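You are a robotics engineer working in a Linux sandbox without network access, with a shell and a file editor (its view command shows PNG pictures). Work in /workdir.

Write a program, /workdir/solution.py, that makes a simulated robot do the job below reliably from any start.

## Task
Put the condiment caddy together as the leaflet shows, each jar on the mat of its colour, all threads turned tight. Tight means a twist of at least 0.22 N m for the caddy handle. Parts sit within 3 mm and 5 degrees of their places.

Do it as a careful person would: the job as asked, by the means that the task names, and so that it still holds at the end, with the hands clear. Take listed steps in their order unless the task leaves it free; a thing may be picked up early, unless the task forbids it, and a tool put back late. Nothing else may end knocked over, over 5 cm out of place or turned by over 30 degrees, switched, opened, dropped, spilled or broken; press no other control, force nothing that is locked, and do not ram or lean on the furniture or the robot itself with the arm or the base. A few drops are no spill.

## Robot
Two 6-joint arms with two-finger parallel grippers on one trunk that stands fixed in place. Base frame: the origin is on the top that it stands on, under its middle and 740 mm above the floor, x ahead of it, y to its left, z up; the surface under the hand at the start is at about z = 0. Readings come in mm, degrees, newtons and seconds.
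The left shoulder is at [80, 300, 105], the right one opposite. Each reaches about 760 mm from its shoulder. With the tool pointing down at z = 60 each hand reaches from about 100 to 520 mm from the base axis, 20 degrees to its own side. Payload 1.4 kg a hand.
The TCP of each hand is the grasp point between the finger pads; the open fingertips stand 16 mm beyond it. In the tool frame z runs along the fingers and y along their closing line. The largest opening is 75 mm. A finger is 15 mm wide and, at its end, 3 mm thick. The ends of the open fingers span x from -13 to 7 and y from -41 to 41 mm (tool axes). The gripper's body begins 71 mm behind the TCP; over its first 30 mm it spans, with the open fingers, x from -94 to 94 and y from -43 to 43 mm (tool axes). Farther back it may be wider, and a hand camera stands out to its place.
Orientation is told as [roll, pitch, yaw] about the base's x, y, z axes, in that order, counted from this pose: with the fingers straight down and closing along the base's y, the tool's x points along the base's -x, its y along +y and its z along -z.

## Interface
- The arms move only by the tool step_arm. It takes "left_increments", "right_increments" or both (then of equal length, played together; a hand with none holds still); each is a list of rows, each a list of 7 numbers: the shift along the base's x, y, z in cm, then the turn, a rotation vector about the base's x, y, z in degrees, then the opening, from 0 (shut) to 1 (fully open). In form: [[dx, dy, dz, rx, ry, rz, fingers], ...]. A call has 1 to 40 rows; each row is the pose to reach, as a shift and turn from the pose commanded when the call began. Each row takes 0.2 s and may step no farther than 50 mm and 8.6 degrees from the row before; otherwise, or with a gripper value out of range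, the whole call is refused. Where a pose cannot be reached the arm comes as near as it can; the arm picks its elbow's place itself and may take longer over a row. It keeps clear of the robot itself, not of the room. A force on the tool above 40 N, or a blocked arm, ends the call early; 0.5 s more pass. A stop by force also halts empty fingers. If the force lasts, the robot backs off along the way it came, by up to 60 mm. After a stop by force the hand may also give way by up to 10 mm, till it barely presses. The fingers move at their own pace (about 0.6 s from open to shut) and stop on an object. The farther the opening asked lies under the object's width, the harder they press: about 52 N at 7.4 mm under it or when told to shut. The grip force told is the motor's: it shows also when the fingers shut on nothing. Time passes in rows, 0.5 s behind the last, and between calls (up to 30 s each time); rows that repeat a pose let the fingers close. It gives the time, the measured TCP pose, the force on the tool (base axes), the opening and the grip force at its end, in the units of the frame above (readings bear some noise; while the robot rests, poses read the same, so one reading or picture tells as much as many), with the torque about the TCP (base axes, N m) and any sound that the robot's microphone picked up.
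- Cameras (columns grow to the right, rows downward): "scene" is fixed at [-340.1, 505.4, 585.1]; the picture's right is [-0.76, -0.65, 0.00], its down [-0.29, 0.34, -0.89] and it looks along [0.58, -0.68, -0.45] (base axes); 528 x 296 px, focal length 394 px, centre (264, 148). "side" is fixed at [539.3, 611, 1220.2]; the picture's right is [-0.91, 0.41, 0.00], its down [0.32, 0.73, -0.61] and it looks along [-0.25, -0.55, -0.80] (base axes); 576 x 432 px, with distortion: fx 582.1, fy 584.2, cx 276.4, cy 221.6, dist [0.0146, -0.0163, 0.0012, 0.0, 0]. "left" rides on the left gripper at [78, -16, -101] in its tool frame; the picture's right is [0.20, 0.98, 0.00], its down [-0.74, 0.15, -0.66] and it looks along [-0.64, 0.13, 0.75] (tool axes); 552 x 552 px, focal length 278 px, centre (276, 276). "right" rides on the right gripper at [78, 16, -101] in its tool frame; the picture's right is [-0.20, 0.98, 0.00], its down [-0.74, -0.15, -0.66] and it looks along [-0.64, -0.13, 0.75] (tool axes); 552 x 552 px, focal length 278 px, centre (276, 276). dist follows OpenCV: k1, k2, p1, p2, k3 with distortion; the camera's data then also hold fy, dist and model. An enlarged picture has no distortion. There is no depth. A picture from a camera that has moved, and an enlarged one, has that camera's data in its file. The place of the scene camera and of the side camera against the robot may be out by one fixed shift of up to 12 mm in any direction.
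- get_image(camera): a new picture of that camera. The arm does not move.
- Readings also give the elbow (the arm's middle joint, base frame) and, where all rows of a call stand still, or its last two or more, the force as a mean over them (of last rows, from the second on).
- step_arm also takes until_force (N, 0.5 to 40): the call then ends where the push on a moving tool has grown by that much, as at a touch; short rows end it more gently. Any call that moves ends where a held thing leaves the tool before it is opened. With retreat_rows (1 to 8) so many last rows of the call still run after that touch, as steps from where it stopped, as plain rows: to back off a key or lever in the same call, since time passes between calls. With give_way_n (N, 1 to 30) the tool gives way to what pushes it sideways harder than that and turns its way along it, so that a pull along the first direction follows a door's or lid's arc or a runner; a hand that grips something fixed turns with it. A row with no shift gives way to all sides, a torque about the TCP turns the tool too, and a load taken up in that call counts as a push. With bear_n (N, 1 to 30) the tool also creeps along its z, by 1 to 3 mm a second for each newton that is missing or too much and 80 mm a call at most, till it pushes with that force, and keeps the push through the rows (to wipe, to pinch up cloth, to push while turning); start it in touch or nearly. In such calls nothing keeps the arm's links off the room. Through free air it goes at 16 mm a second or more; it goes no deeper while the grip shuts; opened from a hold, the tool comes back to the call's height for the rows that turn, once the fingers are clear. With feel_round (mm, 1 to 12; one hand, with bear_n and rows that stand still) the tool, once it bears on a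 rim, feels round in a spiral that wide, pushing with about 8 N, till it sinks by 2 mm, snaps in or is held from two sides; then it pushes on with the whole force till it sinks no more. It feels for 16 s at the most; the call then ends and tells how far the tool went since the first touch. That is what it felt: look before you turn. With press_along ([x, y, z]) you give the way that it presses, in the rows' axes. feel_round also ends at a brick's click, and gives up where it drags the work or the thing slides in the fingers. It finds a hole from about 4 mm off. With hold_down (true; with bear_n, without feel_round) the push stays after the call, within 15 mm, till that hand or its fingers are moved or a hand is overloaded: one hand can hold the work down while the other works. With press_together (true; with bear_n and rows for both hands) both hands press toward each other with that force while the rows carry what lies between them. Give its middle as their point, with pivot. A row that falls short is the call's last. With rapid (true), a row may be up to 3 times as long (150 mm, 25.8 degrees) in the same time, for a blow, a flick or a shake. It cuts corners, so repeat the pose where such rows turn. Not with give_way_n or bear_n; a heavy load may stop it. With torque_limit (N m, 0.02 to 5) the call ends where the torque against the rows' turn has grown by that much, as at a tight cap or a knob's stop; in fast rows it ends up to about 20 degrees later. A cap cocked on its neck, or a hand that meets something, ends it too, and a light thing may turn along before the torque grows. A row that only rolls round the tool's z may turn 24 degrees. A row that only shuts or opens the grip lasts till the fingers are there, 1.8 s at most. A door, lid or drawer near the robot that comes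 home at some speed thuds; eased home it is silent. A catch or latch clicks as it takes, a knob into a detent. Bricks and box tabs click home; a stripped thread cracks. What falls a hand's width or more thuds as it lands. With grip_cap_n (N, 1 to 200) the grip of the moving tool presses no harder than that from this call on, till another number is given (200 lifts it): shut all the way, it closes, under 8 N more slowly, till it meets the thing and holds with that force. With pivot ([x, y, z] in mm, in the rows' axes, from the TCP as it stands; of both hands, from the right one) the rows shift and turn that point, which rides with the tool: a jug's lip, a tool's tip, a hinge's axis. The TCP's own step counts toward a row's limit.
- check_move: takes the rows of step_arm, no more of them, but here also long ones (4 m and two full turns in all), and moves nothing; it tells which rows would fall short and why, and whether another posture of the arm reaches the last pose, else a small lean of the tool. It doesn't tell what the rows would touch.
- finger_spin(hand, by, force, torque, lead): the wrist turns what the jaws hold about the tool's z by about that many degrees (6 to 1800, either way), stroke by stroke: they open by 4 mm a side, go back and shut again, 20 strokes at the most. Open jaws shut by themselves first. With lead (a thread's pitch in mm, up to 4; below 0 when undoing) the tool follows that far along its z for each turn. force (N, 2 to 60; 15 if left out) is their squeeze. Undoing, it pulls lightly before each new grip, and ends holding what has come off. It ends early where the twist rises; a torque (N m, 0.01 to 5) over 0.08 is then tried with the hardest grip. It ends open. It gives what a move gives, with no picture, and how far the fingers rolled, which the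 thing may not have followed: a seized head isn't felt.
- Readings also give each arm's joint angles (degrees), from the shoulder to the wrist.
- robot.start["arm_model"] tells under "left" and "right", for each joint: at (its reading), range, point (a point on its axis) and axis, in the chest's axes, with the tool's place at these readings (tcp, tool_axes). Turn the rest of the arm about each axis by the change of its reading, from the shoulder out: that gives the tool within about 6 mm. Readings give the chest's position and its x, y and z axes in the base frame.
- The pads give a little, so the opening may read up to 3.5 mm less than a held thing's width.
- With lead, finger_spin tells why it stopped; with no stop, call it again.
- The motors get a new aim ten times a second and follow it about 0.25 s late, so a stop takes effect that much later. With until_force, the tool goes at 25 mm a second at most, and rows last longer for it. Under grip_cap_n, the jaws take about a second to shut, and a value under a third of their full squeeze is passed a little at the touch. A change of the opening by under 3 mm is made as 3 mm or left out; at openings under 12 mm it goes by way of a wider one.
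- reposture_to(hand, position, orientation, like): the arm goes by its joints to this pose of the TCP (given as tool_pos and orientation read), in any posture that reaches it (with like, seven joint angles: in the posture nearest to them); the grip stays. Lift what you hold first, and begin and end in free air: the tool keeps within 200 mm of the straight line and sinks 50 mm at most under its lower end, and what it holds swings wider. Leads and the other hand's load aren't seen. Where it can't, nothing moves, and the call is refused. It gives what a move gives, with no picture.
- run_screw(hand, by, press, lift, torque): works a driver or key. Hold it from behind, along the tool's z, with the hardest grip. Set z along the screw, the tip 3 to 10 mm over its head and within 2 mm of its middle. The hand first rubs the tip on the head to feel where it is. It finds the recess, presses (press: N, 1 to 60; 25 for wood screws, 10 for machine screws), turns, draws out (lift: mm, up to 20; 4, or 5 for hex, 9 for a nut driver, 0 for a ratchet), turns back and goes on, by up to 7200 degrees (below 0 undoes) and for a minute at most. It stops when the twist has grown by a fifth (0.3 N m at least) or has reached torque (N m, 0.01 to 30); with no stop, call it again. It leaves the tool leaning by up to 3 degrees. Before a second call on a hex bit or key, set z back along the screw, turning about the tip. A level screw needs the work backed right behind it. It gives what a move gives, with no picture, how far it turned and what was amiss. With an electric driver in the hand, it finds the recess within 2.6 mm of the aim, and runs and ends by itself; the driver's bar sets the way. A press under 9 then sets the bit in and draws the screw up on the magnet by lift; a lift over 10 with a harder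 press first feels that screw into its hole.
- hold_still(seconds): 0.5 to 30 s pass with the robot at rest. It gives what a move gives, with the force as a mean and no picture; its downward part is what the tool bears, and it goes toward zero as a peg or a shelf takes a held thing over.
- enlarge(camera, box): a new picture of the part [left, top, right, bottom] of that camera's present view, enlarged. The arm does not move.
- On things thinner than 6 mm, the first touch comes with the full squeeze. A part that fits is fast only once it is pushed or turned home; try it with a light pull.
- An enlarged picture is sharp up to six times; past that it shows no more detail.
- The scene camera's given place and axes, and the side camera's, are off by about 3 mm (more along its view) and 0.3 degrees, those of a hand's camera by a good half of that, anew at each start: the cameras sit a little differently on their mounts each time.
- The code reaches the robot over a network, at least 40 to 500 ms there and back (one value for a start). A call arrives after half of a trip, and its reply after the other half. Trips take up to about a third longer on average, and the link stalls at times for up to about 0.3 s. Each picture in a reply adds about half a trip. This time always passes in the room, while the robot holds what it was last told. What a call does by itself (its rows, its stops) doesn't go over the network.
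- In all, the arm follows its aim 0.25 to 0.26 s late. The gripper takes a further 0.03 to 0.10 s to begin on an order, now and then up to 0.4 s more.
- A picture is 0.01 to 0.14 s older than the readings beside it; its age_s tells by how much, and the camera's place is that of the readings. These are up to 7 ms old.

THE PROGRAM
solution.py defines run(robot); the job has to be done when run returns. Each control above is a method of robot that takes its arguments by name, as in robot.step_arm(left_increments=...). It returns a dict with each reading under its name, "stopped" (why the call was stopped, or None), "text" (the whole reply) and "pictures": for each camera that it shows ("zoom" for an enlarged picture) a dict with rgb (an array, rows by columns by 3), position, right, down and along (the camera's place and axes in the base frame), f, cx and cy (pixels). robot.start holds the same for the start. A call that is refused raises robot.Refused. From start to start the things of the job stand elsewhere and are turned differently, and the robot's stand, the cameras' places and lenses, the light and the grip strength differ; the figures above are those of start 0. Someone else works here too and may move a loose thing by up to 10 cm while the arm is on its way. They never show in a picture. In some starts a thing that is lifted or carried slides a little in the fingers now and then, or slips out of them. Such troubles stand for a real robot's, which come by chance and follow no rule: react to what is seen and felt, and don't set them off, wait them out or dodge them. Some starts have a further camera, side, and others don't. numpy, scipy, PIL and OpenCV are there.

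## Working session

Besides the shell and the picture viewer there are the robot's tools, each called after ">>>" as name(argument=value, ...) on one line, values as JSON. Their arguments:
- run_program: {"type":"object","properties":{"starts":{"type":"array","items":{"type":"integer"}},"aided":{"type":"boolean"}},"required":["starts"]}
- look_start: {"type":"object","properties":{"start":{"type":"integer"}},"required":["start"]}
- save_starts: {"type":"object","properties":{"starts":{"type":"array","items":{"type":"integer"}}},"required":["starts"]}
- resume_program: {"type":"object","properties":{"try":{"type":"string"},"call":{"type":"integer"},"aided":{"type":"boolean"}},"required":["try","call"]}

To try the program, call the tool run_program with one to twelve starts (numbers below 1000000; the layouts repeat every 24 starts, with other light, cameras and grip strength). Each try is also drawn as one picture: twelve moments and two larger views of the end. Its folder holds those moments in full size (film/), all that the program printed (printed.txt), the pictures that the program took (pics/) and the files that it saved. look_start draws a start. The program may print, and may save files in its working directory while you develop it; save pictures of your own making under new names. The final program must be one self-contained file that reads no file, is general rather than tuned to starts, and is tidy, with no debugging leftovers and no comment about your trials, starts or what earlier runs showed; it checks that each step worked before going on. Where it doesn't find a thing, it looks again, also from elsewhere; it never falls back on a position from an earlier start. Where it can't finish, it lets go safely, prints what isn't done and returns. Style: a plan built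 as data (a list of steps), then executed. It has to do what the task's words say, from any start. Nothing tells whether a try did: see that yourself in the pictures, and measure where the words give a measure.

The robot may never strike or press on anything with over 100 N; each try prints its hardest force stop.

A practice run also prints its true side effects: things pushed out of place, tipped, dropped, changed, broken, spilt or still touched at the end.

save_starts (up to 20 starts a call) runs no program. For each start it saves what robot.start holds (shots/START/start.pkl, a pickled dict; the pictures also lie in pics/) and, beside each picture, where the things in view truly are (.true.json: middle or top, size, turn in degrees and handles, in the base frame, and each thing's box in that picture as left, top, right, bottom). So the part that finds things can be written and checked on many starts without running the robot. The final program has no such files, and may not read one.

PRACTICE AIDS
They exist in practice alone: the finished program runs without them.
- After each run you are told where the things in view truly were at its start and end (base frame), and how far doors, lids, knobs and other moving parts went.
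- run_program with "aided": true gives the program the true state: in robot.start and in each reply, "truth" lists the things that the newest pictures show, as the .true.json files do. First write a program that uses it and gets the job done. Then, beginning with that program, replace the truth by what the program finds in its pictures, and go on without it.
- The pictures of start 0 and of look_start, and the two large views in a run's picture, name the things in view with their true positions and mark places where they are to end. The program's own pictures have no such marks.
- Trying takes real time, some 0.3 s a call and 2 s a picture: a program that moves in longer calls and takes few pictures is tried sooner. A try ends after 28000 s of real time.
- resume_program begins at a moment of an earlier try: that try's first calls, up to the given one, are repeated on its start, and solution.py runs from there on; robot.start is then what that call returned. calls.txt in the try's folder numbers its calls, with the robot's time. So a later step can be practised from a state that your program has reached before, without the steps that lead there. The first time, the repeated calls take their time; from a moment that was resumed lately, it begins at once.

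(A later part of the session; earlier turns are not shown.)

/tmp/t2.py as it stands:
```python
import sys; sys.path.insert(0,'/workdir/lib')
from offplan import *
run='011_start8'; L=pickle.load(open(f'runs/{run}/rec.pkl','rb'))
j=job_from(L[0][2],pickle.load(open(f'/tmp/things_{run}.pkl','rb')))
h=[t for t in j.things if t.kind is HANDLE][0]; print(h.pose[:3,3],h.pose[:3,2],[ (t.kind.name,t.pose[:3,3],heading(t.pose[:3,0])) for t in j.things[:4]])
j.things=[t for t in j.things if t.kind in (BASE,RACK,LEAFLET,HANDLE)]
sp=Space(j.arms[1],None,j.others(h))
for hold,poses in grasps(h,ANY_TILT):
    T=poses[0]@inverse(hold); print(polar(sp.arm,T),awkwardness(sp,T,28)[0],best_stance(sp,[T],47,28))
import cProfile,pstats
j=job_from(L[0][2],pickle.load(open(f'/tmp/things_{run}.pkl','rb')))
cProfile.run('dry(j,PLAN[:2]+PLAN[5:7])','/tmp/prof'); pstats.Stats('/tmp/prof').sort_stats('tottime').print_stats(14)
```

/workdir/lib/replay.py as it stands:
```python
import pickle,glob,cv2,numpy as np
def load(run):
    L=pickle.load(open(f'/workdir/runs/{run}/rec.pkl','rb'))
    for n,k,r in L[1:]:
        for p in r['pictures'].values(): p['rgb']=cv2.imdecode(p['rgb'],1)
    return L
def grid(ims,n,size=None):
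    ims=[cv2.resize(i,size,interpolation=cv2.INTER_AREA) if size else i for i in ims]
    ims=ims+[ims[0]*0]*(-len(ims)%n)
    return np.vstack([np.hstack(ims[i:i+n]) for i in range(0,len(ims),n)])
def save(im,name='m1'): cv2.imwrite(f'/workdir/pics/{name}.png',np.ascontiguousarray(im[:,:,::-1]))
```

```bash
cd /workdir && cat src/h_job.py dev/rec.py dev/t1.py dev/t2.py dev/t3.py
```

```text
# ---------------------------------------------------------------- the work

ANY_TILT = (0, 10, 20, 30, 40)
EASY, DETOUR = 7.0, 3.0
PRESS, SHORT = 3.0, 3.5
TRIES = 8
WOBBLES = [(0, 0, 0), (-2.5, 0, 1.5), (2.5, 0, -1.5), (-5, 0, 0), (5, 0, 0), (0, 2.5, 0), (0, -2.5, 0)]


@dataclass
class Step:
    """Put a part on its seat on the base.  Going in, it passes rims at these heights above the seat."""
    text: str
    kind: Kind
    seat: np.ndarray
    rims: tuple
    tilts: tuple = ANY_TILT
    then: object = None


class Job(Bench):

    # ------------------------------------------------------------ choosing

    def easiest(self, things, seat, tilts, bound=math.inf, stand_in=None):
        """The easiest way to bring one of some things to a seat."""
        best = Carry(math.inf)
        for thing, arm in itertools.product(things, self.arms):
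            space = Space(arm, None, self.others(stand_in or thing))
            carry = best_carry(space, thing, seat, tilts, min(bound, best.cost))
            best = carry if carry.cost < best.cost else best
        return best

    def clearings(self, thing, radius, near):
        """Free places on the table, the handiest first."""
        space = Space(self.arms[0], None, self.others(thing))
        rated, chosen = [], []
        for place in itertools.product(range(150, 421, 30), range(-360, 361, 30)):
            room = space.distance(np.array([(*place, 5.0), (*place, 60)]), radius + 90) - radius
            if room > 20:
                rated.append((math.dist(place, near) + 6000 / room, place))
        for _, place in sorted(rated):
            if len(chosen) < 8 and all(math.dist(place, each) > 80 for each in chosen):
                chosen.append(place)
        return chosen

    def spots(self, thing, near):
        """Free seats where a thing can stand for a while."""
        if thing.kind is not SPOON:
            return [Seat(None, shift(x, y, 0)) for x, y in self.clearings(thing, 135 if thing.kind is PLATE else 25, near)]
        others = self.others(thing)
        seats = [Seat(rack, hole, (RACK_TOP - hole[2, 3],)) for rack in others if rack.kind is RACK for hole in RACK_HOLES]
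        return [seat for seat in seats if all(apart(seat.pose, other.pose) > 15 for other in filter(in_hole, others))]

    def rearranging(self, thing):
        """A carry that lays a thing down where there is room to stand it up."""
        best = Carry(math.inf)
        middle = carried(thing.pose, thing.kind.grip / 2 * Z)
        for (x, y), yaw in itertools.product(self.clearings(thing, 60, (300, middle[1] / 2))[:3], range(0, 360, 45)):
            laid = standing(x, y, 0, yaw) @ shift(-middle[0], -middle[1], 0) @ thing.pose
            carry = self.easiest([thing], Seat(None, laid), ANY_TILT, best.cost)
            best = carry if carry.arm else best
        return best

    def choose(self, step, seat):
        """The next carry for a step: to the seat itself, or to a spot from where that is easier."""
        things = [thing for thing in self.loose() if thing.kind is step.kind]
        if not things:
            raise Trouble(f"no {step.kind.name} is seen")
        best = self.easiest([thing for thing in things if lean(thing.pose) < 45 or step.tilts is ANY_TILT], seat, step.tilts)
        bound = best.cost - DETOUR
        for thing in things if best.cost > EASY else []:
            for spot in self.spots(thing, (thing.pose[:2, 3] + seat.pose[:2, 3]) / 2):
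                carry = self.easiest([thing], spot, ANY_TILT, bound)
                if carry.arm:
                    onward = self.easiest([Thing(step.kind, carry.seat.pose)], seat, step.tilts, bound - carry.cost, thing)
                    if onward.arm:
                        best, bound = carry, carry.cost + onward.cost
        for thing in things:
            if not best.arm and lean(thing.pose) > 45:
                best = self.rearranging(thing)
        if not best.arm:
            raise Trouble(f"no hand can bring a {step.kind.name} to its place")
        return best

    # ------------------------------------------------------------ handling

    def take(self, carry):
        arm, thing = carry.arm, carry.thing
        thing.pose = carry.take

        def grasp(height=0.0):
            return raised(thing.pose @ inverse(carry.hold), height)

        self.park(self.other(arm))
        arm.opening = thing.kind.width + SPARE_OPENING
        self.go(arm, arm.solve_leaning(grasp(TAKE_RISE + 30)))
        self.locate(arm.look(), thing)
        arm.glide([grasp(TAKE_RISE + 15), grasp(TAKE_RISE)])
        if arm.lower(grasp()) > SHORT + 1:
            raise Trouble(f"the fingers do not get round the {thing.kind.name}")
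        self.locate(arm.look(), thing, 4)
        arm.settle(grasp(), 1.5)
        self.close_on(arm, thing)
        arm.slide(raised(arm.tool, TAKE_RISE), 8)
        self.refresh_hold(arm.look())

    def close_on(self, arm, thing):
        arm.grip(0)
        if abs(arm.width + 1 - thing.kind.width) > 4:
            arm.grip(thing.kind.width + SPARE_OPENING)
            raise Trouble(f"the grip on the {thing.kind.name} failed")
        arm.load, arm.hold = thing, inverse(arm.tool) @ thing.pose
        arm.hold[1, 3] -= carried(arm.hold, (thing.kind.grip + 8) * Z)[1]

    def aim(self, arm, seat):
        view = arm.look()
        self.refresh_hold(view)
        if seat.support:
            self.refresh_support(view, seat.support)
        if arm.width < arm.load.kind.width - 6:
            raise Trouble(f"the {arm.load.kind.name} has slipped out of the hand")

    def put(self, arm, seat):
        """Bring the thing in the hand down on a seat.  Where it lands on a rim, try again a little to the side."""
        thing, rim, wobble = arm.load, seat.rims[0], WOBBLES[0]

        def goal(height):
            tool = raised(seat.pose @ inverse(arm.hold), height)
            aside = turn(Z, heading(tool[:3, 1]) - 90)[:3, :2] @ wobble[:2]
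            return stepped(tool, np.r_[aside, 0, 0, wobble[2]])

        self.go(arm, arm.solve_leaning(goal(rim + 24)))
        self.aim(arm, seat)
        for wobble in WOBBLES:
            arm.slide(goal(rim + 8), 6)
            arm.settle(goal(rim + 8), 2.5)
            self.aim(arm, seat)
            arm.slide(goal(rim + 3), 6)
            arm.settle(goal(rim + 3), 1.0)
            stages = [each - 6 for each in seat.rims if 12 < each <= rim] + [0]
            if all(arm.lower(goal(stage), PRESS) < SHORT for stage in stages):
                return
            height = thing.pose[2, 3] - seat.pose[2, 3]
            rim = min((each for each in seat.rims if each > height - 8), default=seat.rims[0])
        raise Trouble(f"the {thing.kind.name} does not go in")

    def let_go(self, arm, seat):
        thing, arm.load = arm.load, None
        thing.pose = seat.pose
        arm.grip(thing.kind.width + SPARE_OPENING)
        arm.rise(60)

    # ------------------------------------------------------------ one step of the plan

    def attempt(self, step):
        """Carry a part to its seat or nearer to it.  Returns whether the step is done."""
        seat = Seat(self.caddy[0], step.seat, step.rims, ROUND if step.kind is SPOON else step.kind.spin)
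        carry = self.choose(step, seat)
        arm, thing = carry.arm, carry.thing
        self.watched = thing.pose
        self.take(carry)
        self.put(arm, carry.seat)
        home = carry.seat.support is seat.support
        if home and step.then:
            step.then(self, arm, carry.seat)
        self.let_go(arm, carry.seat)
        view = arm.look()
        if home:
            self.caddy.append(thing)
            self.refresh_support(view, seat.support)
        self.refresh(view, thing, 4)
        return home

    def do(self, step):
        for number in range(TRIES):
            if self.attempt(step):
                return
        raise Trouble("it has been tried too often")


PLAN = [
    *[Step(f"pillar {n}", PILLAR, shift(x, y, BASE_TOP - 9), (9,)) for n, (x, y) in enumerate(SIDE_SOCKETS, 1)],
    Step("ring plate", PLATE, shift(0, 0, PLATE_SEAT), (ROD_TOP - PLATE_SEAT, 9)),
    *[Step(f"{name} jar", JARS[name], shift(x, y, BASE_TOP), (33,)) for name, ((x, y), _) in MATS.items()],
    *[Step(f"lid on the {name} jar", LID, shift(x, y, BASE_TOP + 63.5), (6.5,)) for name, ((x, y), _) in MATS.items()],
    *[Step(f"spoon {n}", SPOON, shift(x, y, BASE_TOP - 10), (43, 10)) for n, (x, y) in enumerate(CORNER_SOCKETS, 1)],
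    Step("handle", HANDLE, shift(0, 0, ROD_TOP - 3), (3,), (30,)),
]


# ---- dev only
import pickle, time, traceback, os, sys
np.set_printoptions(precision=1, suppress=True, linewidth=170)
EV=[]; REC=[None]; JOB=[None]
def ev(*a, show=False):
    s=f'[{REC[0].n}] '+' '.join(str(x) for x in a); EV.append(s)
    if show: print(s)
KINDS={k.name:k for k in [BASE,PLATE,RACK,HANDLE,LID,PILLAR,SPOON,LEAFLET,*JARS.values()]}
class Rec:
    def __init__(s, robot, n=0):
        s.r=robot; s.start=robot.start; s.Refused=robot.Refused; s.log={n:('start',{},robot.start)}; s.n=n; s.fits=[]; REC[0]=s; s.truth=robot.start.get('truth'); s.snaps={}; s.t=0; s.spent=0
    def __getattr__(s,name):
        def f(**k):
            s.n+=1; t=time.time()
            r=getattr(s.r,name)(**k); s.spent+=time.time()-t
            c=dict(r); c['pictures']={n:{**p,'rgb':cv2.imencode('.jpg',p['rgb'][:,:,::-1],[1,97,cv2.IMWRITE_JPEG_SAMPLING_FACTOR,cv2.IMWRITE_JPEG_SAMPLING_FACTOR_444])[1]} for n,p in r.get('pictures',{}).items()}
            s.truth=r.get('truth') or s.truth; s.t=r.get('t',s.t)
            s.log[s.n]=(name,k,c); s.last=r
            if r.get('stopped') or 'sound' in r['text'] or 'reach' in r['text']: ev('NOTE',r.get('stopped'),[l for l in r['text'].split('\n') if not l.startswith(('left','right','chest','t:'))],show=bool(r.get('stopped')) and len(k)==1)
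            return r
        return f
    def dump(s):
        pickle.dump(s.log,open('rec.pkl','wb')); pickle.dump(s.fits,open('fits.pkl','wb')); pickle.dump(s.snaps,open('snaps.pkl','wb')); open('log.txt','w').write('\n'.join(EV)+'\n')
def snap(job,label):
    ix=lambda t: job.things.index(t) if t in job.things else None
    REC[0].snaps[REC[0].n]=pickle.dumps(dict(label=label,things=[(t.kind.name,t.pose) for t in job.things],caddy=[ix(t) for t in job.caddy],
        arms=[{**{k:v for k,v in a.__dict__.items() if k not in('robot','load')},'load':ix(a.load)} for a in job.arms]))
    ev('SNAP',label,'t=%.0f'%REC[0].t)
def restore(robot,run,n):
    d=pickle.loads(pickle.load(open(f'/workdir/runs/{run}/snaps.pkl','rb'))[n]); start=robot.start
    robot=Rec(robot,n); robot.start=pickle.load(open('/workdir/shots/0/start.pkl','rb')); job=Job(robot); JOB[0]=job
    job.things=[Thing(KINDS[k],p) for k,p in d['things']]; job.caddy=[job.things[i] for i in d['caddy']]
    for a,s in zip(job.arms,d['arms']):
        a.__dict__.update(s); a.load=None if s['load'] is None else job.things[s['load']]
        if 'left_tool_pos' in start: a.read(start)
    return robot,job,d['label']
TN={'ring plate':'ring plate','pillar':'brass pillar','lid':'jar lid','spoon':'condiment spoon','base':'caddy base','red jar':'chilli flake jar','white jar':'sugar jar','brown jar':'fish sauce jar'}
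def vs_truth(kind,pose):
    tr=[t for t in REC[0].truth or [] if t['name']==TN.get(kind.name)]
    if not tr: return ''
    c=carried(pose,np.concatenate([s.corners for s in kind.solids])); c=(c.min(0)+c.max(0))/2
    o=min(tr,key=lambda o:np.linalg.norm(c-o['centre'])); d=c-o['centre']
    return f"err {d} tilt {o['tilt']}"+(f" yaw {wrapped(heading(pose[:3,0])-o['yaw'],kind.spin):.0f}" if kind.spin!=ROUND else '') if np.linalg.norm(d)<40 else 'err ?'
_vi=View.__init__
def _view(s,arm,p):
    _vi(s,arm,p); s.n=REC[0].n; s.width=arm.width
View.__init__=_view
_refit=refit; QUIET=[True]
def refit(v,thing,others,spread,fr,spans):
    r=_refit(v,thing,others,spread,fr,spans); held=thing is v.arm.load
    REC[0].fits.append(dict(n=v.n,arm=v.arm.name,camera=v.camera,kind=thing.kind.name,prior=thing.pose,pose=r.pose,q=r.quality,held=held,tool=v.arm.tool_at(v.q),others=[(o.kind.name,o.pose) for o in others]))
    ev(f'  fit#{len(REC[0].fits)-1}',thing.kind.name,'held' if held else '','q%.2f'%r.quality,'moved',as_six(inverse(fr)@r.pose@inverse(thing.pose)@fr),'at',r.pose[:3,3],vs_truth(thing.kind,r.pose))
    return r
_rh=Bench.refresh_hold
def _r(s,v):
    a=v.arm; h=a.hold; p=a.load.pose; _rh(s,v); EV[-1]+=' | '+('taken' if np.allclose(a.load.pose,REC[0].fits[-1]['pose']) else f'STEADY {step_between(p,a.load.pose)} '+vs_truth(a.load.kind,a.load.pose))
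Bench.refresh_hold=_r
_play=Arm.play
def _p(s,joints,openings=None,**o):
    r=_play(s,joints,openings,**o)
    if not QUIET[0] or r:
        ev('   ',s.name[0],len(joints),'rows',o or '','at',s.tool[:3,3],'miss',step_between(s.tool_at(joints[-1]),s.tool),'F',s.force,'T',s.torque*100,'w%.1f'%s.width,r or '')
    return r
Arm.play=_p
_choose=Job.choose
def _c(s,step,seat):
    c=_choose(s,step,seat); a=c.arm
    ev('CARRY',step.text,a.name[0],'%.1f'%c.cost,c.take[:2,3].round(),polar(a,c.take@inverse(c.hold))[[1,3,4,5]].round(),polar(a,c.seat.pose@inverse(c.hold))[[1,3,4,5]].round(),'' if c.seat.support is s.caddy[0] else f'spot {c.seat.pose[:2,3].round()}')
    return c
Job.choose=_c
_conf=Bench.confirmed
def _cf(s,t):
    r=_conf(s,t); ev('confirm',t.kind.name,t.pose[:3,3],r); return r
Bench.confirmed=_cf
_ts=Bench.take_stock
def _t(s,views,*a):
    _ts(s,views,*a); ev('stock',len(views),'views; missing',[k.name for k in STOCK if s.missing(k)])
    if not a:
        for t in s.things: ev('   ',t.kind.name,t.pose[:3,3],round(heading(t.pose[:3,0])),round(lean(t.pose)),vs_truth(t.kind,t.pose))
Bench.take_stock=_t
_ti=Trouble.__init__
def _tr(s,*a):
    _ti(s,*a); ev('TROUBLE',*a)
Trouble.__init__=_tr
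_do=Job.do
def _d(s,step):
    QUIET[0]=False; snap(s,step.text); return _do(s,step)
Job.do=_d
_put=Job.put
def _pt(s,arm,seat):
    _put(s,arm,seat); snap(s,'put')
Job.put=_pt
def guarded(robot,f):
    t=time.time(); c=time.process_time()
    try: f()
    except Exception: ev(traceback.format_exc()[-(60 if "SystemError" in traceback.format_exc() else 500):],show=True)
    ev('END real %.0f calls %.0f cpu %.0f sim %.0f'%(time.time()-t,robot.spent,time.process_time()-c,robot.t),show=True); robot.dump()
def run(robot):
    robot=Rec(robot); job=Job(robot)
    def f():
        job.get_bearings()
        for a in job.arms: ev(a.errors)
        for step in PLAN[:-1]: job.do(step)
        snap(job,'handle')
    guarded(robot,f)
def run(robot):
    robot,job,label=restore(robot,'014_start0',320)
    def f():
        for step in PLAN[-5:-1]: job.do(step)
        step=PLAN[-1]
        def stop(job,arm,seat): 
            arm.look(); raise SystemError('stop')
        job.do(replace(step,then=stop))
    guarded(robot,f)
def run(robot):
    robot,job,label=restore(robot,'014_start0',320); QUIET[0]=False
    def f(job,arm,seat):
        handle=arm.load
        axis=job.caddy[0].pose[:3,3]*[1,1,0]
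        T0=arm.tool; space=Space(arm,job.other(arm),job.others(handle))
        def at(a,z): 
            T=shift(axis)@turn(Z,a)@shift(-axis)@T0; T[2,3]=z; return T
        def ok(a):
            q=arm.solve(at(a,T0[2,3]),4); return q is not None and space.clearance(q,47)[0]>6
        hi=next(a for a in range(0,125,5) if not ok(a+5) or a==120); lo=-next(a for a in range(0,125,5) if not ok(-a-5) or a==120)
        ev('range',lo,hi,show=True)
        st={'a':0}
        def swing(a,dz=0,**o):
            z=arm.tool[2,3]
            r=arm.sweep([arm.solve(at(x,z+dz*k/8),0) for k,x in enumerate(np.linspace(st['a'],a,9)) if k],**o); st['a']=a; return r
        def pull():
            z=arm.tool[2,3]; arm.slide(raised(arm.tool,7),4); d=arm.tool[2,3]-z; ev('PULL rose %.1f'%d,arm.force,show=True); arm.slide(raised(arm.tool,-7),4); return d
        swing(hi)
        for k in range(4):
            z=arm.tool[2,3]; arm.slide(raised(arm.tool,-3),3); ev('down',handle.pose[:3,3],arm.force,show=True)
            if arm.force[2]>4: break
        arm.look()
        swing(lo,-0.5); arm.look(); ev('turned',handle.pose[:3,3],arm.force,show=True)
        arm.slide(raised(arm.tool,4),3)
        if pull()>4: raise SystemError('free')
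        for k in range(24):
            arm.grip(47); swing(hi); arm.grip(0); r=swing(lo,-0.5,torque_limit=0.3)
            if r: ev('STOP',k,robot.last['stopped'],show=True); break
        def yaw(): return wrapped(heading(arm.tool[:3,1])-heading(T0[:3,1]))
        def creep(d,n,top=9):
            out=[]
            for i in range(n):
                T=shift(axis)@turn(Z,d)@shift(-axis)@arm.tool
                arm.play([arm.solve(T,0)]*3)
                b=[t for t in robot.truth if t['name']=='caddy base']
                out.append('%.1f:%.2f%s%s'%(yaw(),arm.torque[2],'(b%d)'%b[0]['yaw'] if b and b[0]['yaw']!=1 else '','CRACK' if 'crack' in robot.last['text'] else ''))
                if abs(arm.torque[2])>top or yaw()<lo or yaw()>hi: break
            ev(' '.join(out),show=True)
        ev('at %.1f'%yaw(),show=True)
        creep(2,14); creep(-2,50,1.6); arm.look(); creep(2,14)
        raise SystemError('stop')
    guarded(robot,lambda:job.do(replace(PLAN[-1],then=f)))
```

View /workdir/start0/pics/000_side.png

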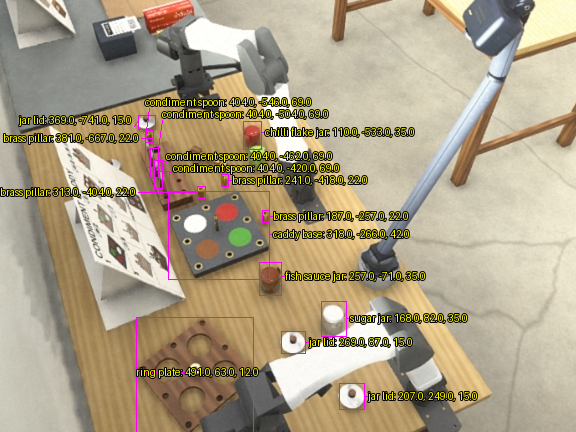

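```bash
cd /workdir && ls runs | tail -30; ls pics | head -50; cat lib/offplan.py lib/tt.py lib/ed.py; cat lib/dv.py
```

```text
002_start1
003_start0
004_start0
005_start0
006_start1
006_start2
006_start4
006_start6
007_start0
008_start0
009_start7
010_start7
011_start0
011_start3
011_start7
011_start8
012_start0
013_start0
014_start0
014_start3
014_start8
015_start0
016_start0
017_start0
018_start0
019_start0
020_start0
m1.png
m2.png
m3.png
import sys; sys.path.insert(0,'/workdir/lib')
from dv import *
def job_from(start,things):
    j=Job(Fake(start)); j.things=[Thing(KINDS[k],p) for k,p in things]; j.caddy=[j.things[0]]
    for a in j.arms: a.q=parked(a)
    return j
def dry(j,steps=None,routes=True):
    tot=time.time()
    for step in steps or PLAN:
        for n in range(4):
            seat=Seat(j.caddy[0],step.seat,step.rims,ROUND if step.kind is SPOON else step.kind.spin); t=time.time()
            try: c=j.choose(step,seat)
            except Trouble as e: print('  !!',step.text,e); break
            a=c.arm; tk=c.take@inverse(c.hold); pt=c.seat.pose@inverse(c.hold); t1=time.time()-t; t=time.time(); note=''
            if routes:
                try:
                    j.other(a).q=parked(j.other(a)); a.opening=a.width=c.thing.kind.width+13
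                    q=a.solve_leaning(raised(tk,58)); route(Space(a,j.other(a),j.things),q); a.q=a.solve(raised(tk,28)); a.load=c.thing; a.hold=c.hold; a.opening=a.width=c.thing.kind.width
                    q=a.solve_leaning(raised(pt,c.seat.rims[0]+24)); route(Space(a,j.other(a),j.others(c.thing)),q)
                except Trouble as e: note='!! '+str(e)
                a.load=None; q=a.solve_leaning(raised(pt,60)); a.q=q if q is not None else a.solve_leaning(raised(pt,38))
            home=c.seat.support is j.caddy[0]
            print('  ',step.text[:16].ljust(16),a.name[0],'%.1f'%c.cost,polar(a,tk)[[1,3,4]].round(),polar(a,pt)[[1,3,4]].round(),'' if home else f'spot {c.seat.pose[:2,3].round()}','%.1fs %.1fs'%(t1,time.time()-t),note,flush=True)
            c.thing.pose=c.seat.pose
            if home: j.caddy.append(c.thing); break
    print('  total %.0fs'%(time.time()-tot))
import sys,pickle
run,name,a,b=sys.argv[1],sys.argv[2],int(sys.argv[3]),int(sys.argv[4])
L=pickle.load(open(f'/workdir/runs/{run}/rec.pkl','rb')); last=None
for n in sorted(L):
    if a<=n<=b and L[n][2].get('truth'):
        s=' | '.join('%d,%d,%d y%d t%d'%(*t['centre'],t['yaw'],t['tilt']) for t in L[n][2]['truth'] if any(x in t['name'] for x in name.split(',')))
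        if s!=last: print(n,s)
        last=s
def sub(f,a,b):
    f='/workdir/src/'+f if '/' not in f else f
    s=open(f).read(); assert s.count(a)>=1,(f,a); open(f,'w').write(s.replace(a,b))
import sys,pickle,json,time; sys.path.insert(0,'/workdir/lib')
import glob
from replay import *
import types
S=types.ModuleType('S'); sys.modules['S']=S
exec(compile(''.join(open(f).read() for f in sorted(glob.glob('/workdir/src/*.py'))),'/tmp/all.py','exec'),S.__dict__)
open('/tmp/all.py','w').write(''.join(open(f).read() for f in sorted(glob.glob('/workdir/src/*.py'))))
globals().update({k:v for k,v in S.__dict__.items() if not k.startswith('__')})
np.set_printoptions(precision=1,suppress=True,linewidth=170)
class Fake:
    def __init__(s,start): s.start=start
def views_of(run):
    L=load(run); r=Fake(L[0][2]); arms={n:Arm(r,n) for n in SIDES}; V=[]
    for n,k,rep in L[1:]:
        if 'left_tool_pos' in rep:
            for a in arms.values(): a.read(rep)
        for c,p in rep['pictures'].items():
            if c in arms: V.append(View(arms[c],p))
    return arms,V,L
def draw(view,items,scale=1,box=None,others=(),mask=False):
    im=np.clip(view.rgb,0,255).astype(np.uint8)
    if mask: im=(im*(0.75+0.25*view.clear[...,None])).astype(np.uint8); im[...,2]=np.where(view.clear<1,np.minimum(im[...,2].astype(int)+40,255),im[...,2])
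    x0,y0,x1,y1=box or (0,0,552,552)
    im=cv2.resize(np.pad(im,((300,300),(300,300),(0,0)))[y0+300:y1+300,x0+300:x1+300],None,fx=scale,fy=scale,interpolation=cv2.INTER_CUBIC)
    for t in items:
        o=view.outline(t,[x for x in list(items)+list(others) if x is not t])
        for p in (view.pixels(carried(t.pose,o.points))-(x0,y0))*scale: cv2.circle(im,(int(p[0]),int(p[1])),1 if scale>2 else 0,(255,0,255) if scale>1 else (0,0,255),-1)
    return im
def crop(view,t,size=200,others=(),margin=1.25):
    px=np.concatenate([view.pixels(carried(t.pose,s.corners)) for s in t.kind.solids]); c=(px.min(0)+px.max(0))/2; h=int(min((px.max(0)-px.min(0)).max()/2*margin+4,290))
    x,y=np.clip(c,0,552).astype(int)
    return cv2.resize(draw(view,[t],size/(2*h),(x-h,y-h,x+h,y+h),others),(size,size))
def truth_of(st):
    out=[]
    for c in ('side','scene','left','right'):
        try: th=json.load(open(f'/workdir/shots/{st}/pics/000_{c}.true.json'))['things']
        except Exception: continue
        for t in th:
            if not any(t['centre']==o['centre'] for o in out): out.append(t)
    return out
def near_truth(tr,t):
    c=carried(t.pose,np.concatenate([s.corners for s in t.kind.solids])); c=(c.min(0)+c.max(0))/2
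    o=min(tr,key=lambda o:np.hypot(*(c[:2]-o['centre'][:2]))); d=c[:2]-o['centre'][:2]
    return f"{o['name'][:14]} {d}" if np.hypot(*d)<25 else f'? {c[:2]}'
def calibrated(run):
    arms,V,L=views_of(run); arms=list(arms.values())
    import os
    f=f'/tmp/cal_{run}.pkl'
    if not os.path.exists(f):
        recs=[base_record(v,r) for v in V for r in [base_in(v)] if r]
        B=calibrate(arms,recs); pickle.dump((B,[a.errors for a in arms]),open(f,'wb'))
    B,E=pickle.load(open(f,'rb'))
    for a,e in zip(arms,E): a.errors=e
    for v in V: v.camera=v.camera_with(v.arm.errors)
    return arms,V,Thing(BASE,B)
KINDS={k.name:k for k in [BASE,PLATE,RACK,HANDLE,LID,PILLAR,SPOON,LEAFLET,*JARS.values()]}
_cache={}
def fit_view(run,i):
    if run not in _cache: _cache[run]=(pickle.load(open(f'/workdir/runs/{run}/rec.pkl','rb')),pickle.load(open(f'/workdir/runs/{run}/fits.pkl','rb')))
    L,F=_cache[run]; f=F[i]; n=f['n']; p=dict(L[n][2]['pictures'][f['arm']]); p['rgb']=cv2.imdecode(p['rgb'],1)[:,:,::-1]
    while 'left_tool_pos' not in L[n][2]: n-=1
    a=Arm(Fake(L[n][2]),f['arm']); v=View(a,p); v.camera=f['camera']; v.tool=f['tool']
    return v,Thing(KINDS[f['kind']],f['pose']),[Thing(KINDS[k],p) for k,p in f['others']],f
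def show_fits(run,ids,size=330,cols=5,margin=1.3):
    ims=[]
    for i in ids:
        v,t,o,f=fit_view(run,i); im=crop(v,t,size,o,margin); cv2.putText(im,f"{i} q{f['q']:.2f}",(3,14),0,.5,(0,255,255)); ims.append(im)
    save(grid(ims,cols))

def views_new(run,upto=10**9):
    L=pickle.load(open(f'/workdir/runs/{run}/rec.pkl','rb')); r=Fake(L[min(L)][2]); arms={n:Arm(r,n) for n in SIDES}; V=[]
    sn=pickle.load(open(f'/workdir/runs/{run}/snaps.pkl','rb'))
    if sn:
        for a,s in zip(arms.values(),pickle.loads(sn[min(sn)])['arms']): a.errors=s['errors']
    for n in sorted(L)[1:]:
        if n>upto: break
        rep=L[n][2]
        if 'left_tool_pos' in rep:
            for a in arms.values(): a.read(rep)
        for c,p in rep['pictures'].items():
            if c in arms: v=View(arms[c],{**p,'rgb':cv2.imdecode(p['rgb'],1)[:,:,::-1]}); v.n=n; v.tool=arms[c].tool; V.append(v)
    return arms,V,L
def snap_things(run,n=None):
    sn=pickle.load(open(f'/workdir/runs/{run}/snaps.pkl','rb')); d=pickle.loads(sn[n or min(sn)])
    return [Thing(KINDS[k],p) for k,p in d['things']]
def rectified(view,pose,ur=(-20,20),vr=(0,130),s=6,facing=True,step=5):
    """the plane through a thing's axis"""
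    up=pose[:3,2]; u=pose[:3,0]
    if facing: u=unit(np.cross(pose[:3,3]-view.camera[:3,3],up))
    us,vs=np.meshgrid(np.arange(ur[0],ur[1],1/s),np.arange(vr[1],vr[0],-1/s))
    im=np.clip(cv2.remap(view.rgb,(view.pixels(pose[:3,3]+us[...,None]*u+vs[...,None]*up)-0.5).astype(np.float32),None,cv2.INTER_CUBIC),0,255).astype(np.uint8); g=im.copy()
    for a in range(int(np.ceil(ur[0]/step))*step,ur[1],step):
        x=int(round((a-ur[0])*s)); cv2.line(g,(x,0),(x,9999),(0,0,255),1)
    for a in range(int(np.ceil(vr[0]/step))*step,vr[1],step):
        y=int(round((vr[1]-a)*s)); cv2.line(g,(0,y),(9999,y),(0,0,255),1)
        if a%(2*step)==0: cv2.putText(im,str(a),(0,y-2),0,0.4,(255,0,0),1)
    return cv2.addWeighted(im,0.8,g,0.2,0)
def pics(run,ns):
    L=pickle.load(open(f'/workdir/runs/{run}/rec.pkl','rb'))
    return [cv2.imdecode(p['rgb'],1)[:,:,::-1] for n in ns for p in L[n][2]['pictures'].values()]
```

```bash
cd /workdir && mkdir -p bak/src4 && cp src/* bak/src4/ && grep -n "STOP" -B3 -A6 runs/020_start0/log.txt | cut -c1-260 | tail -30; grep -n "PULL" -B8 -A3 runs/020_start0/log.txt | cut -c1-220; for i in 0 1 2 3 4 5 6 7 8 9 10 11; do python3 - <<EOF
import json
for c in ('side','scene','left','right'):
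    try: th=json.load(open('/workdir/shots/$i/pics/000_%s.true.json'%c))['things']
    except Exception: continue
    b=[t for t in th if t['name']=='caddy base']
    if b: print($i,b[0]['centre'],b[0].get('yaw'), [t['centre'][:2] for t in th if 'spoon' in t['name']][:1]); break
EOF
done
```

```text
87-[395]     r 2 rows  at [ 316.7 -272.9  176. ] miss [ 0.4  0.9 -0.3 -0.1  0.   0.4] F [ 1.1 -0.8  0.5] T [ 2. -1. -1.] w35.0 
88-[396] NOTE stopped in row 7 (right hand): the torque grew by the amount asked; the commanded pose is now the measured one ['stopped in row 7 (right hand): the torque grew by the amount asked; the commanded pose is now the measured one']
89-[396]     r 21 rows {'torque_limit': 0.3} at [ 312.8 -271.1  175.5] miss [-2.5 -8.9  0.   0.2  0.3 99.5] F [-1.1  0.7 -0.2] T [10.  8. -9.] w35.0 True
90:[396] STOP 7 stopped in row 7 (right hand): the torque grew by the amount asked; the commanded pose is now the measured one
91-[396] at 39.5
92-[397]     r 3 rows  at [ 313.1 -271.7  175.7] miss [ 0.2 -0.4  0.3  0.  -0.  -0.5] F [-0.6  1.1  0. ] T [  0.  17. -21.] w35.0 
93-[398]     r 3 rows  at [ 313.3 -272.   175.8] miss [ 0.1 -0.1  0.1 -0.   0.1  0.5] F [-0.4  0.5  0.2] T [  3.  14. -14.] w35.0 
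94-[399]     r 3 rows  at [ 313.5 -272.1  175.7] miss [ 0.1 -0.  -0.   0.  -0.1 -0.2] F [-1.   0.8 -0.7] T [  6.  16. -15.] w35.0 
95-[400]     r 3 rows  at [ 313.3 -272.6  175.7] miss [-0.3 -0.3 -0.  -0.   0.1  0.2] F [-0.6  0.8  0.1] T [  2.   8. -15.] w35.0 
96-[401]     r 3 rows  at [ 313.5 -272.8  175.7] miss [ 0.  -0.   0.1  0.  -0.   0.2] F [-0.3  1.6 -0.4] T [  6.  11. -10.] w35.0 
47-[357]     r 4 rows  at [ 317.6 -270.4  176.3] miss [ 0.2  2.4  2.   0.6 -0.2  0.2] F [2.7 1.5 2.4] T [-12.  39.   5.] w34.8 
48-[357] down [ 319.1 -262.    73.3] [2.7 1.5 2.4]
49-[358]     r 4 rows  at [ 317.6 -270.4  176.3] miss [ 0.  -0.   3.  -0.  -0.  -0.1] F [2.5 1.3 4.5] T [-13.  45.   7.] w34.8 
50-[358] down [ 319.1 -262.    73.3] [2.5 1.3 4.5]
51-[360]     r 21 rows  at [ 317.  -264.1  175.7] miss [ 1.7 -1.8 -0.1  0.1 -0.1  0.6] F [-1.2 -0.3  0.6] T [-34.   8.   5.] w34.8 
52-[361] turned [ 320.3 -269.3   72.5] [-1.2 -0.3  0.6]
53-[362]     r 4 rows  at [ 317.  -263.9  175.9] miss [-0.1  0.2 -3.8 -0.   0.1 -0.5] F [-1.7 -1.6 -2.4] T [ -5. -16.   7.] w34.8 
54-[363]     r 4 rows  at [ 316.9 -263.7  176.3] miss [-0.   0.2 -6.6  0.1  0.6 -1.3] F [-1.9 -2.5 -8.9] T [ 23. -58.  -3.] w34.8 
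55:[363] PULL rose 0.4 [-1.9 -2.5 -8.9]
56-[364]     r 4 rows  at [ 316.9 -263.5  176.3] miss [ 0.   0.2  7.   0.  -0.2  0.4] F [ 2.2 -0.1  1.1] T [ 7. 11. -4.] w34.8 
57-[365]     r 2 rows  at [ 315.7 -263.9  176.3] miss [-1.2 -0.4 -0.  -0.   0.1  0.5] F [0.1 1.  0.4] T [ 1. -2.  0.] w46.8 
58-[366]     r 21 rows  at [ 315.6 -273.   176.6] miss [-0.3 -0.4  0.3  0.1 -0.3  0. ] F [-2.4  1.9 -1.8] T [-4. -1. -5.] w46.8 
0 [318.0, -266.0, 42.0] 1.0 [[404.0, -420.0]]
1 [370.0, -55.0, 42.0] 76.0 [[404.0, -220.0]]
2 [315.0, 155.0, 42.0] -90.0 [[404.0, -20.0]]
3 [221.0, 4.0, 42.0] 79.0 [[404.0, -220.0]]
4 [339.0, -117.0, 42.0] -84.0 [[407.0, -324.0]]
5 [301.0, -276.0, 42.0] -87.0 [[406.0, -437.0]]
6 [330.0, 273.0, 42.0] -82.0 [[440.0, 67.0]]
7 [294.0, -223.0, 42.0] -85.0 [[404.0, -420.0]]
8 [315.0, -115.0, 42.0] -2.0 [[396.0, -265.0]]
9 [234.0, 221.0, 42.0] 1.0 [[404.0, -20.0]]
10 [342.0, -190.0, 42.0] -86.0 [[404.0, -420.0]]
11 [249.0, -273.0, 42.0] 84.0 [[379.0, -453.0]]
```

```bash
cd /workdir && cat runs/020_start0/printed.txt | cut -c1-900; cat runs/019_start0/printed.txt | cut -c1-900; grep -n "torque_limit" runs/019_start0/log.txt | cut -c1-200
```

```text
[353] range -60 75
[355] down [ 319.1 -265.    77.4] [ 2.4 -0.5  2.2]
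[356] down [ 318.6 -265.4   74.2] [ 0.4 -0.1 -0.1]
[357] down [ 319.1 -262.    73.3] [2.7 1.5 2.4]
[358] down [ 319.1 -262.    73.3] [2.5 1.3 4.5]
[361] turned [ 320.3 -269.3   72.5] [-1.2 -0.3  0.6]
[363] PULL rose 0.4 [-1.9 -2.5 -8.9]
[396] STOP 7 stopped in row 7 (right hand): the torque grew by the amount asked; the commanded pose is now the measured one
[396] at 39.5
[410] 41.0:-0.21 43.5:-0.14 45.3:-0.15 47.5:-0.15 49.7:-0.10 51.8:-0.09 53.6:-0.09 55.8:-0.07 57.8:-0.09 59.9:-0.07 61.8:-0.07 63.7:-0.07 65.9:-0.03 67.2:-0.07
[460] 66.8:0.03 65.2:0.03 63.0:0.06 61.2:0.02 59.1:0.10 57.1:0.13 55.4:0.15 54.1:0.16 51.5:0.09 49.9:0.15 47.5:0.19 45.9:0.16 43.9:0.15 41.8:0.17 40.4:0.23 38.5:0.23 36.0:0.25 34.3:0.30 32.0:0.26 31.3:0.46 29.1:0.39 27.4:0.50 25.1:0.45 23.5:0.51 21.7:0.53 20.0:0.53 18.0:0.60 16.2:0.66 14.1:0.62 12.5:0.71 10.6:0.74 8.8:0.71 6.9:0.77 4.7:0.69 2.5:0.65 0.1:0.65 -1.9:0.55 -4.5:0.49 -5.6:0.55 -7.3:0.65 -8.8:0.68 -10.6:0.79 -12.0:0.87 -14.2:0.87 -16.1:0.93 -17.7:0.91 -19.7:0.96 -21.2:0.92 -23.4:1.03 -25.9:0.90
[475] -26.1:0.38 -26.0:0.15 -25.4:-0.12 -24.4:-0.28 -23.2:-0.36 -21.5:-0.46 -20.3:-0.44 -18.6:-0.55 -17.1:-0.82 -15.7:-0.87 -13.8:-0.80 -11.8:-0.82 -9.9:-0.79 -7.7:-0.71
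[475]  1606, in f
    raise SystemError('stop')
SystemError: stop

[475] END real 443 calls 434 cpu 10 sim 808
[355] range -60 75
[357] down [ 318.8 -265.1   75.6] [-0.3  1.  -0.3]
[358] down [ 318.2 -263.7   73.7] [-1.2  1.2 -0.3]
[359] down [ 318.3 -263.4   73.7] [1.7 0.  0.9]
[360] down [ 318.5 -263.4   73.6] [1.9 0.  3.8]
[363] turned [ 320.4 -269.2   72.7] [-2.6 -1.   0.9]
[365] PULL rose 0.8 [ -4.2  -2.7 -11.4]
[398] STOP 7 stopped in row 6 (right hand): the torque grew by the amount asked; the commanded pose is now the measured one
[400] PULL rose 0.4 [ 0.   2.2 -4.7]
[401]                 ^^^^^^^^^^^^^^^^^^^^^^^^^
SystemError: stop

[401] END real 270 calls 259 cpu 11 sim 723
62:[370]     r 21 rows {'torque_limit': 0.3} at [ 316.3 -263.6  180.6] miss [ 0.6  0.1 -0.1 -0.7 -0.6  1.1] F [ 0.6 -0.1  0.2] T [-34.  66.   1.] w35.0 
66:[374]     r 20 rows {'torque_limit': 0.3} at [ 316.2 -264.1  180.6] miss [ 0.6 -0.4  0.2 -0.5 -0.1  1.5] F [1.3 0.5 0.6] T [-52.  51.   4.] w34.8 
70:[378]     r 20 rows {'torque_limit': 0.3} at [ 315.7 -263.3  179.6] miss [-0.   0.4 -0.2 -0.9 -0.3  1.9] F [-0.6 -0.8 -0.2] T [-34.  63.   5.] w34.8 
74:[382]     r 20 rows {'torque_limit': 0.3} at [ 315.5 -261.8  180.2] miss [-0.2  1.9  0.5 -0.5  0.1  1.8] F [ 0.7 -0.4  0.1] T [-48.  67.  14.] w34.8 
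78:[386]     r 21 rows {'torque_limit': 0.3} at [ 315.5 -261.8  180.1] miss [-0.2  1.9  0.1 -0.4  0.2  1.4] F [ 1.6 -0.8 -1.3] T [-20.  61.   8.] w34.8 
82:[390]     r 20 rows {'torque_limit': 0.3} at [ 315.2 -261.9  180.4] miss [-0.5  1.8  0.3 -0.1  0.   1.6] F [ 1.  -0.5 -0.3] T [-35.  71.  14.] w34.8 
86:[394]     r 20 rows {'torque_limit': 0.3} at [ 315.5 -262.6  180.5] miss [-0.2  1.1  0.2 -0.4 -0.   1.5] F [1.7 0.7 0.2] T [-31.  48.   2.] w34.8 
91:[398]     r 20 rows {'torque_limit': 0.3} at [ 314.8 -269.6  181.1] miss [ -0.9  -5.9   0.    0.1  -0.2 103. ] F [-0.8  1.5  0.4] T [14. 11. -8.] w35.0 True
```

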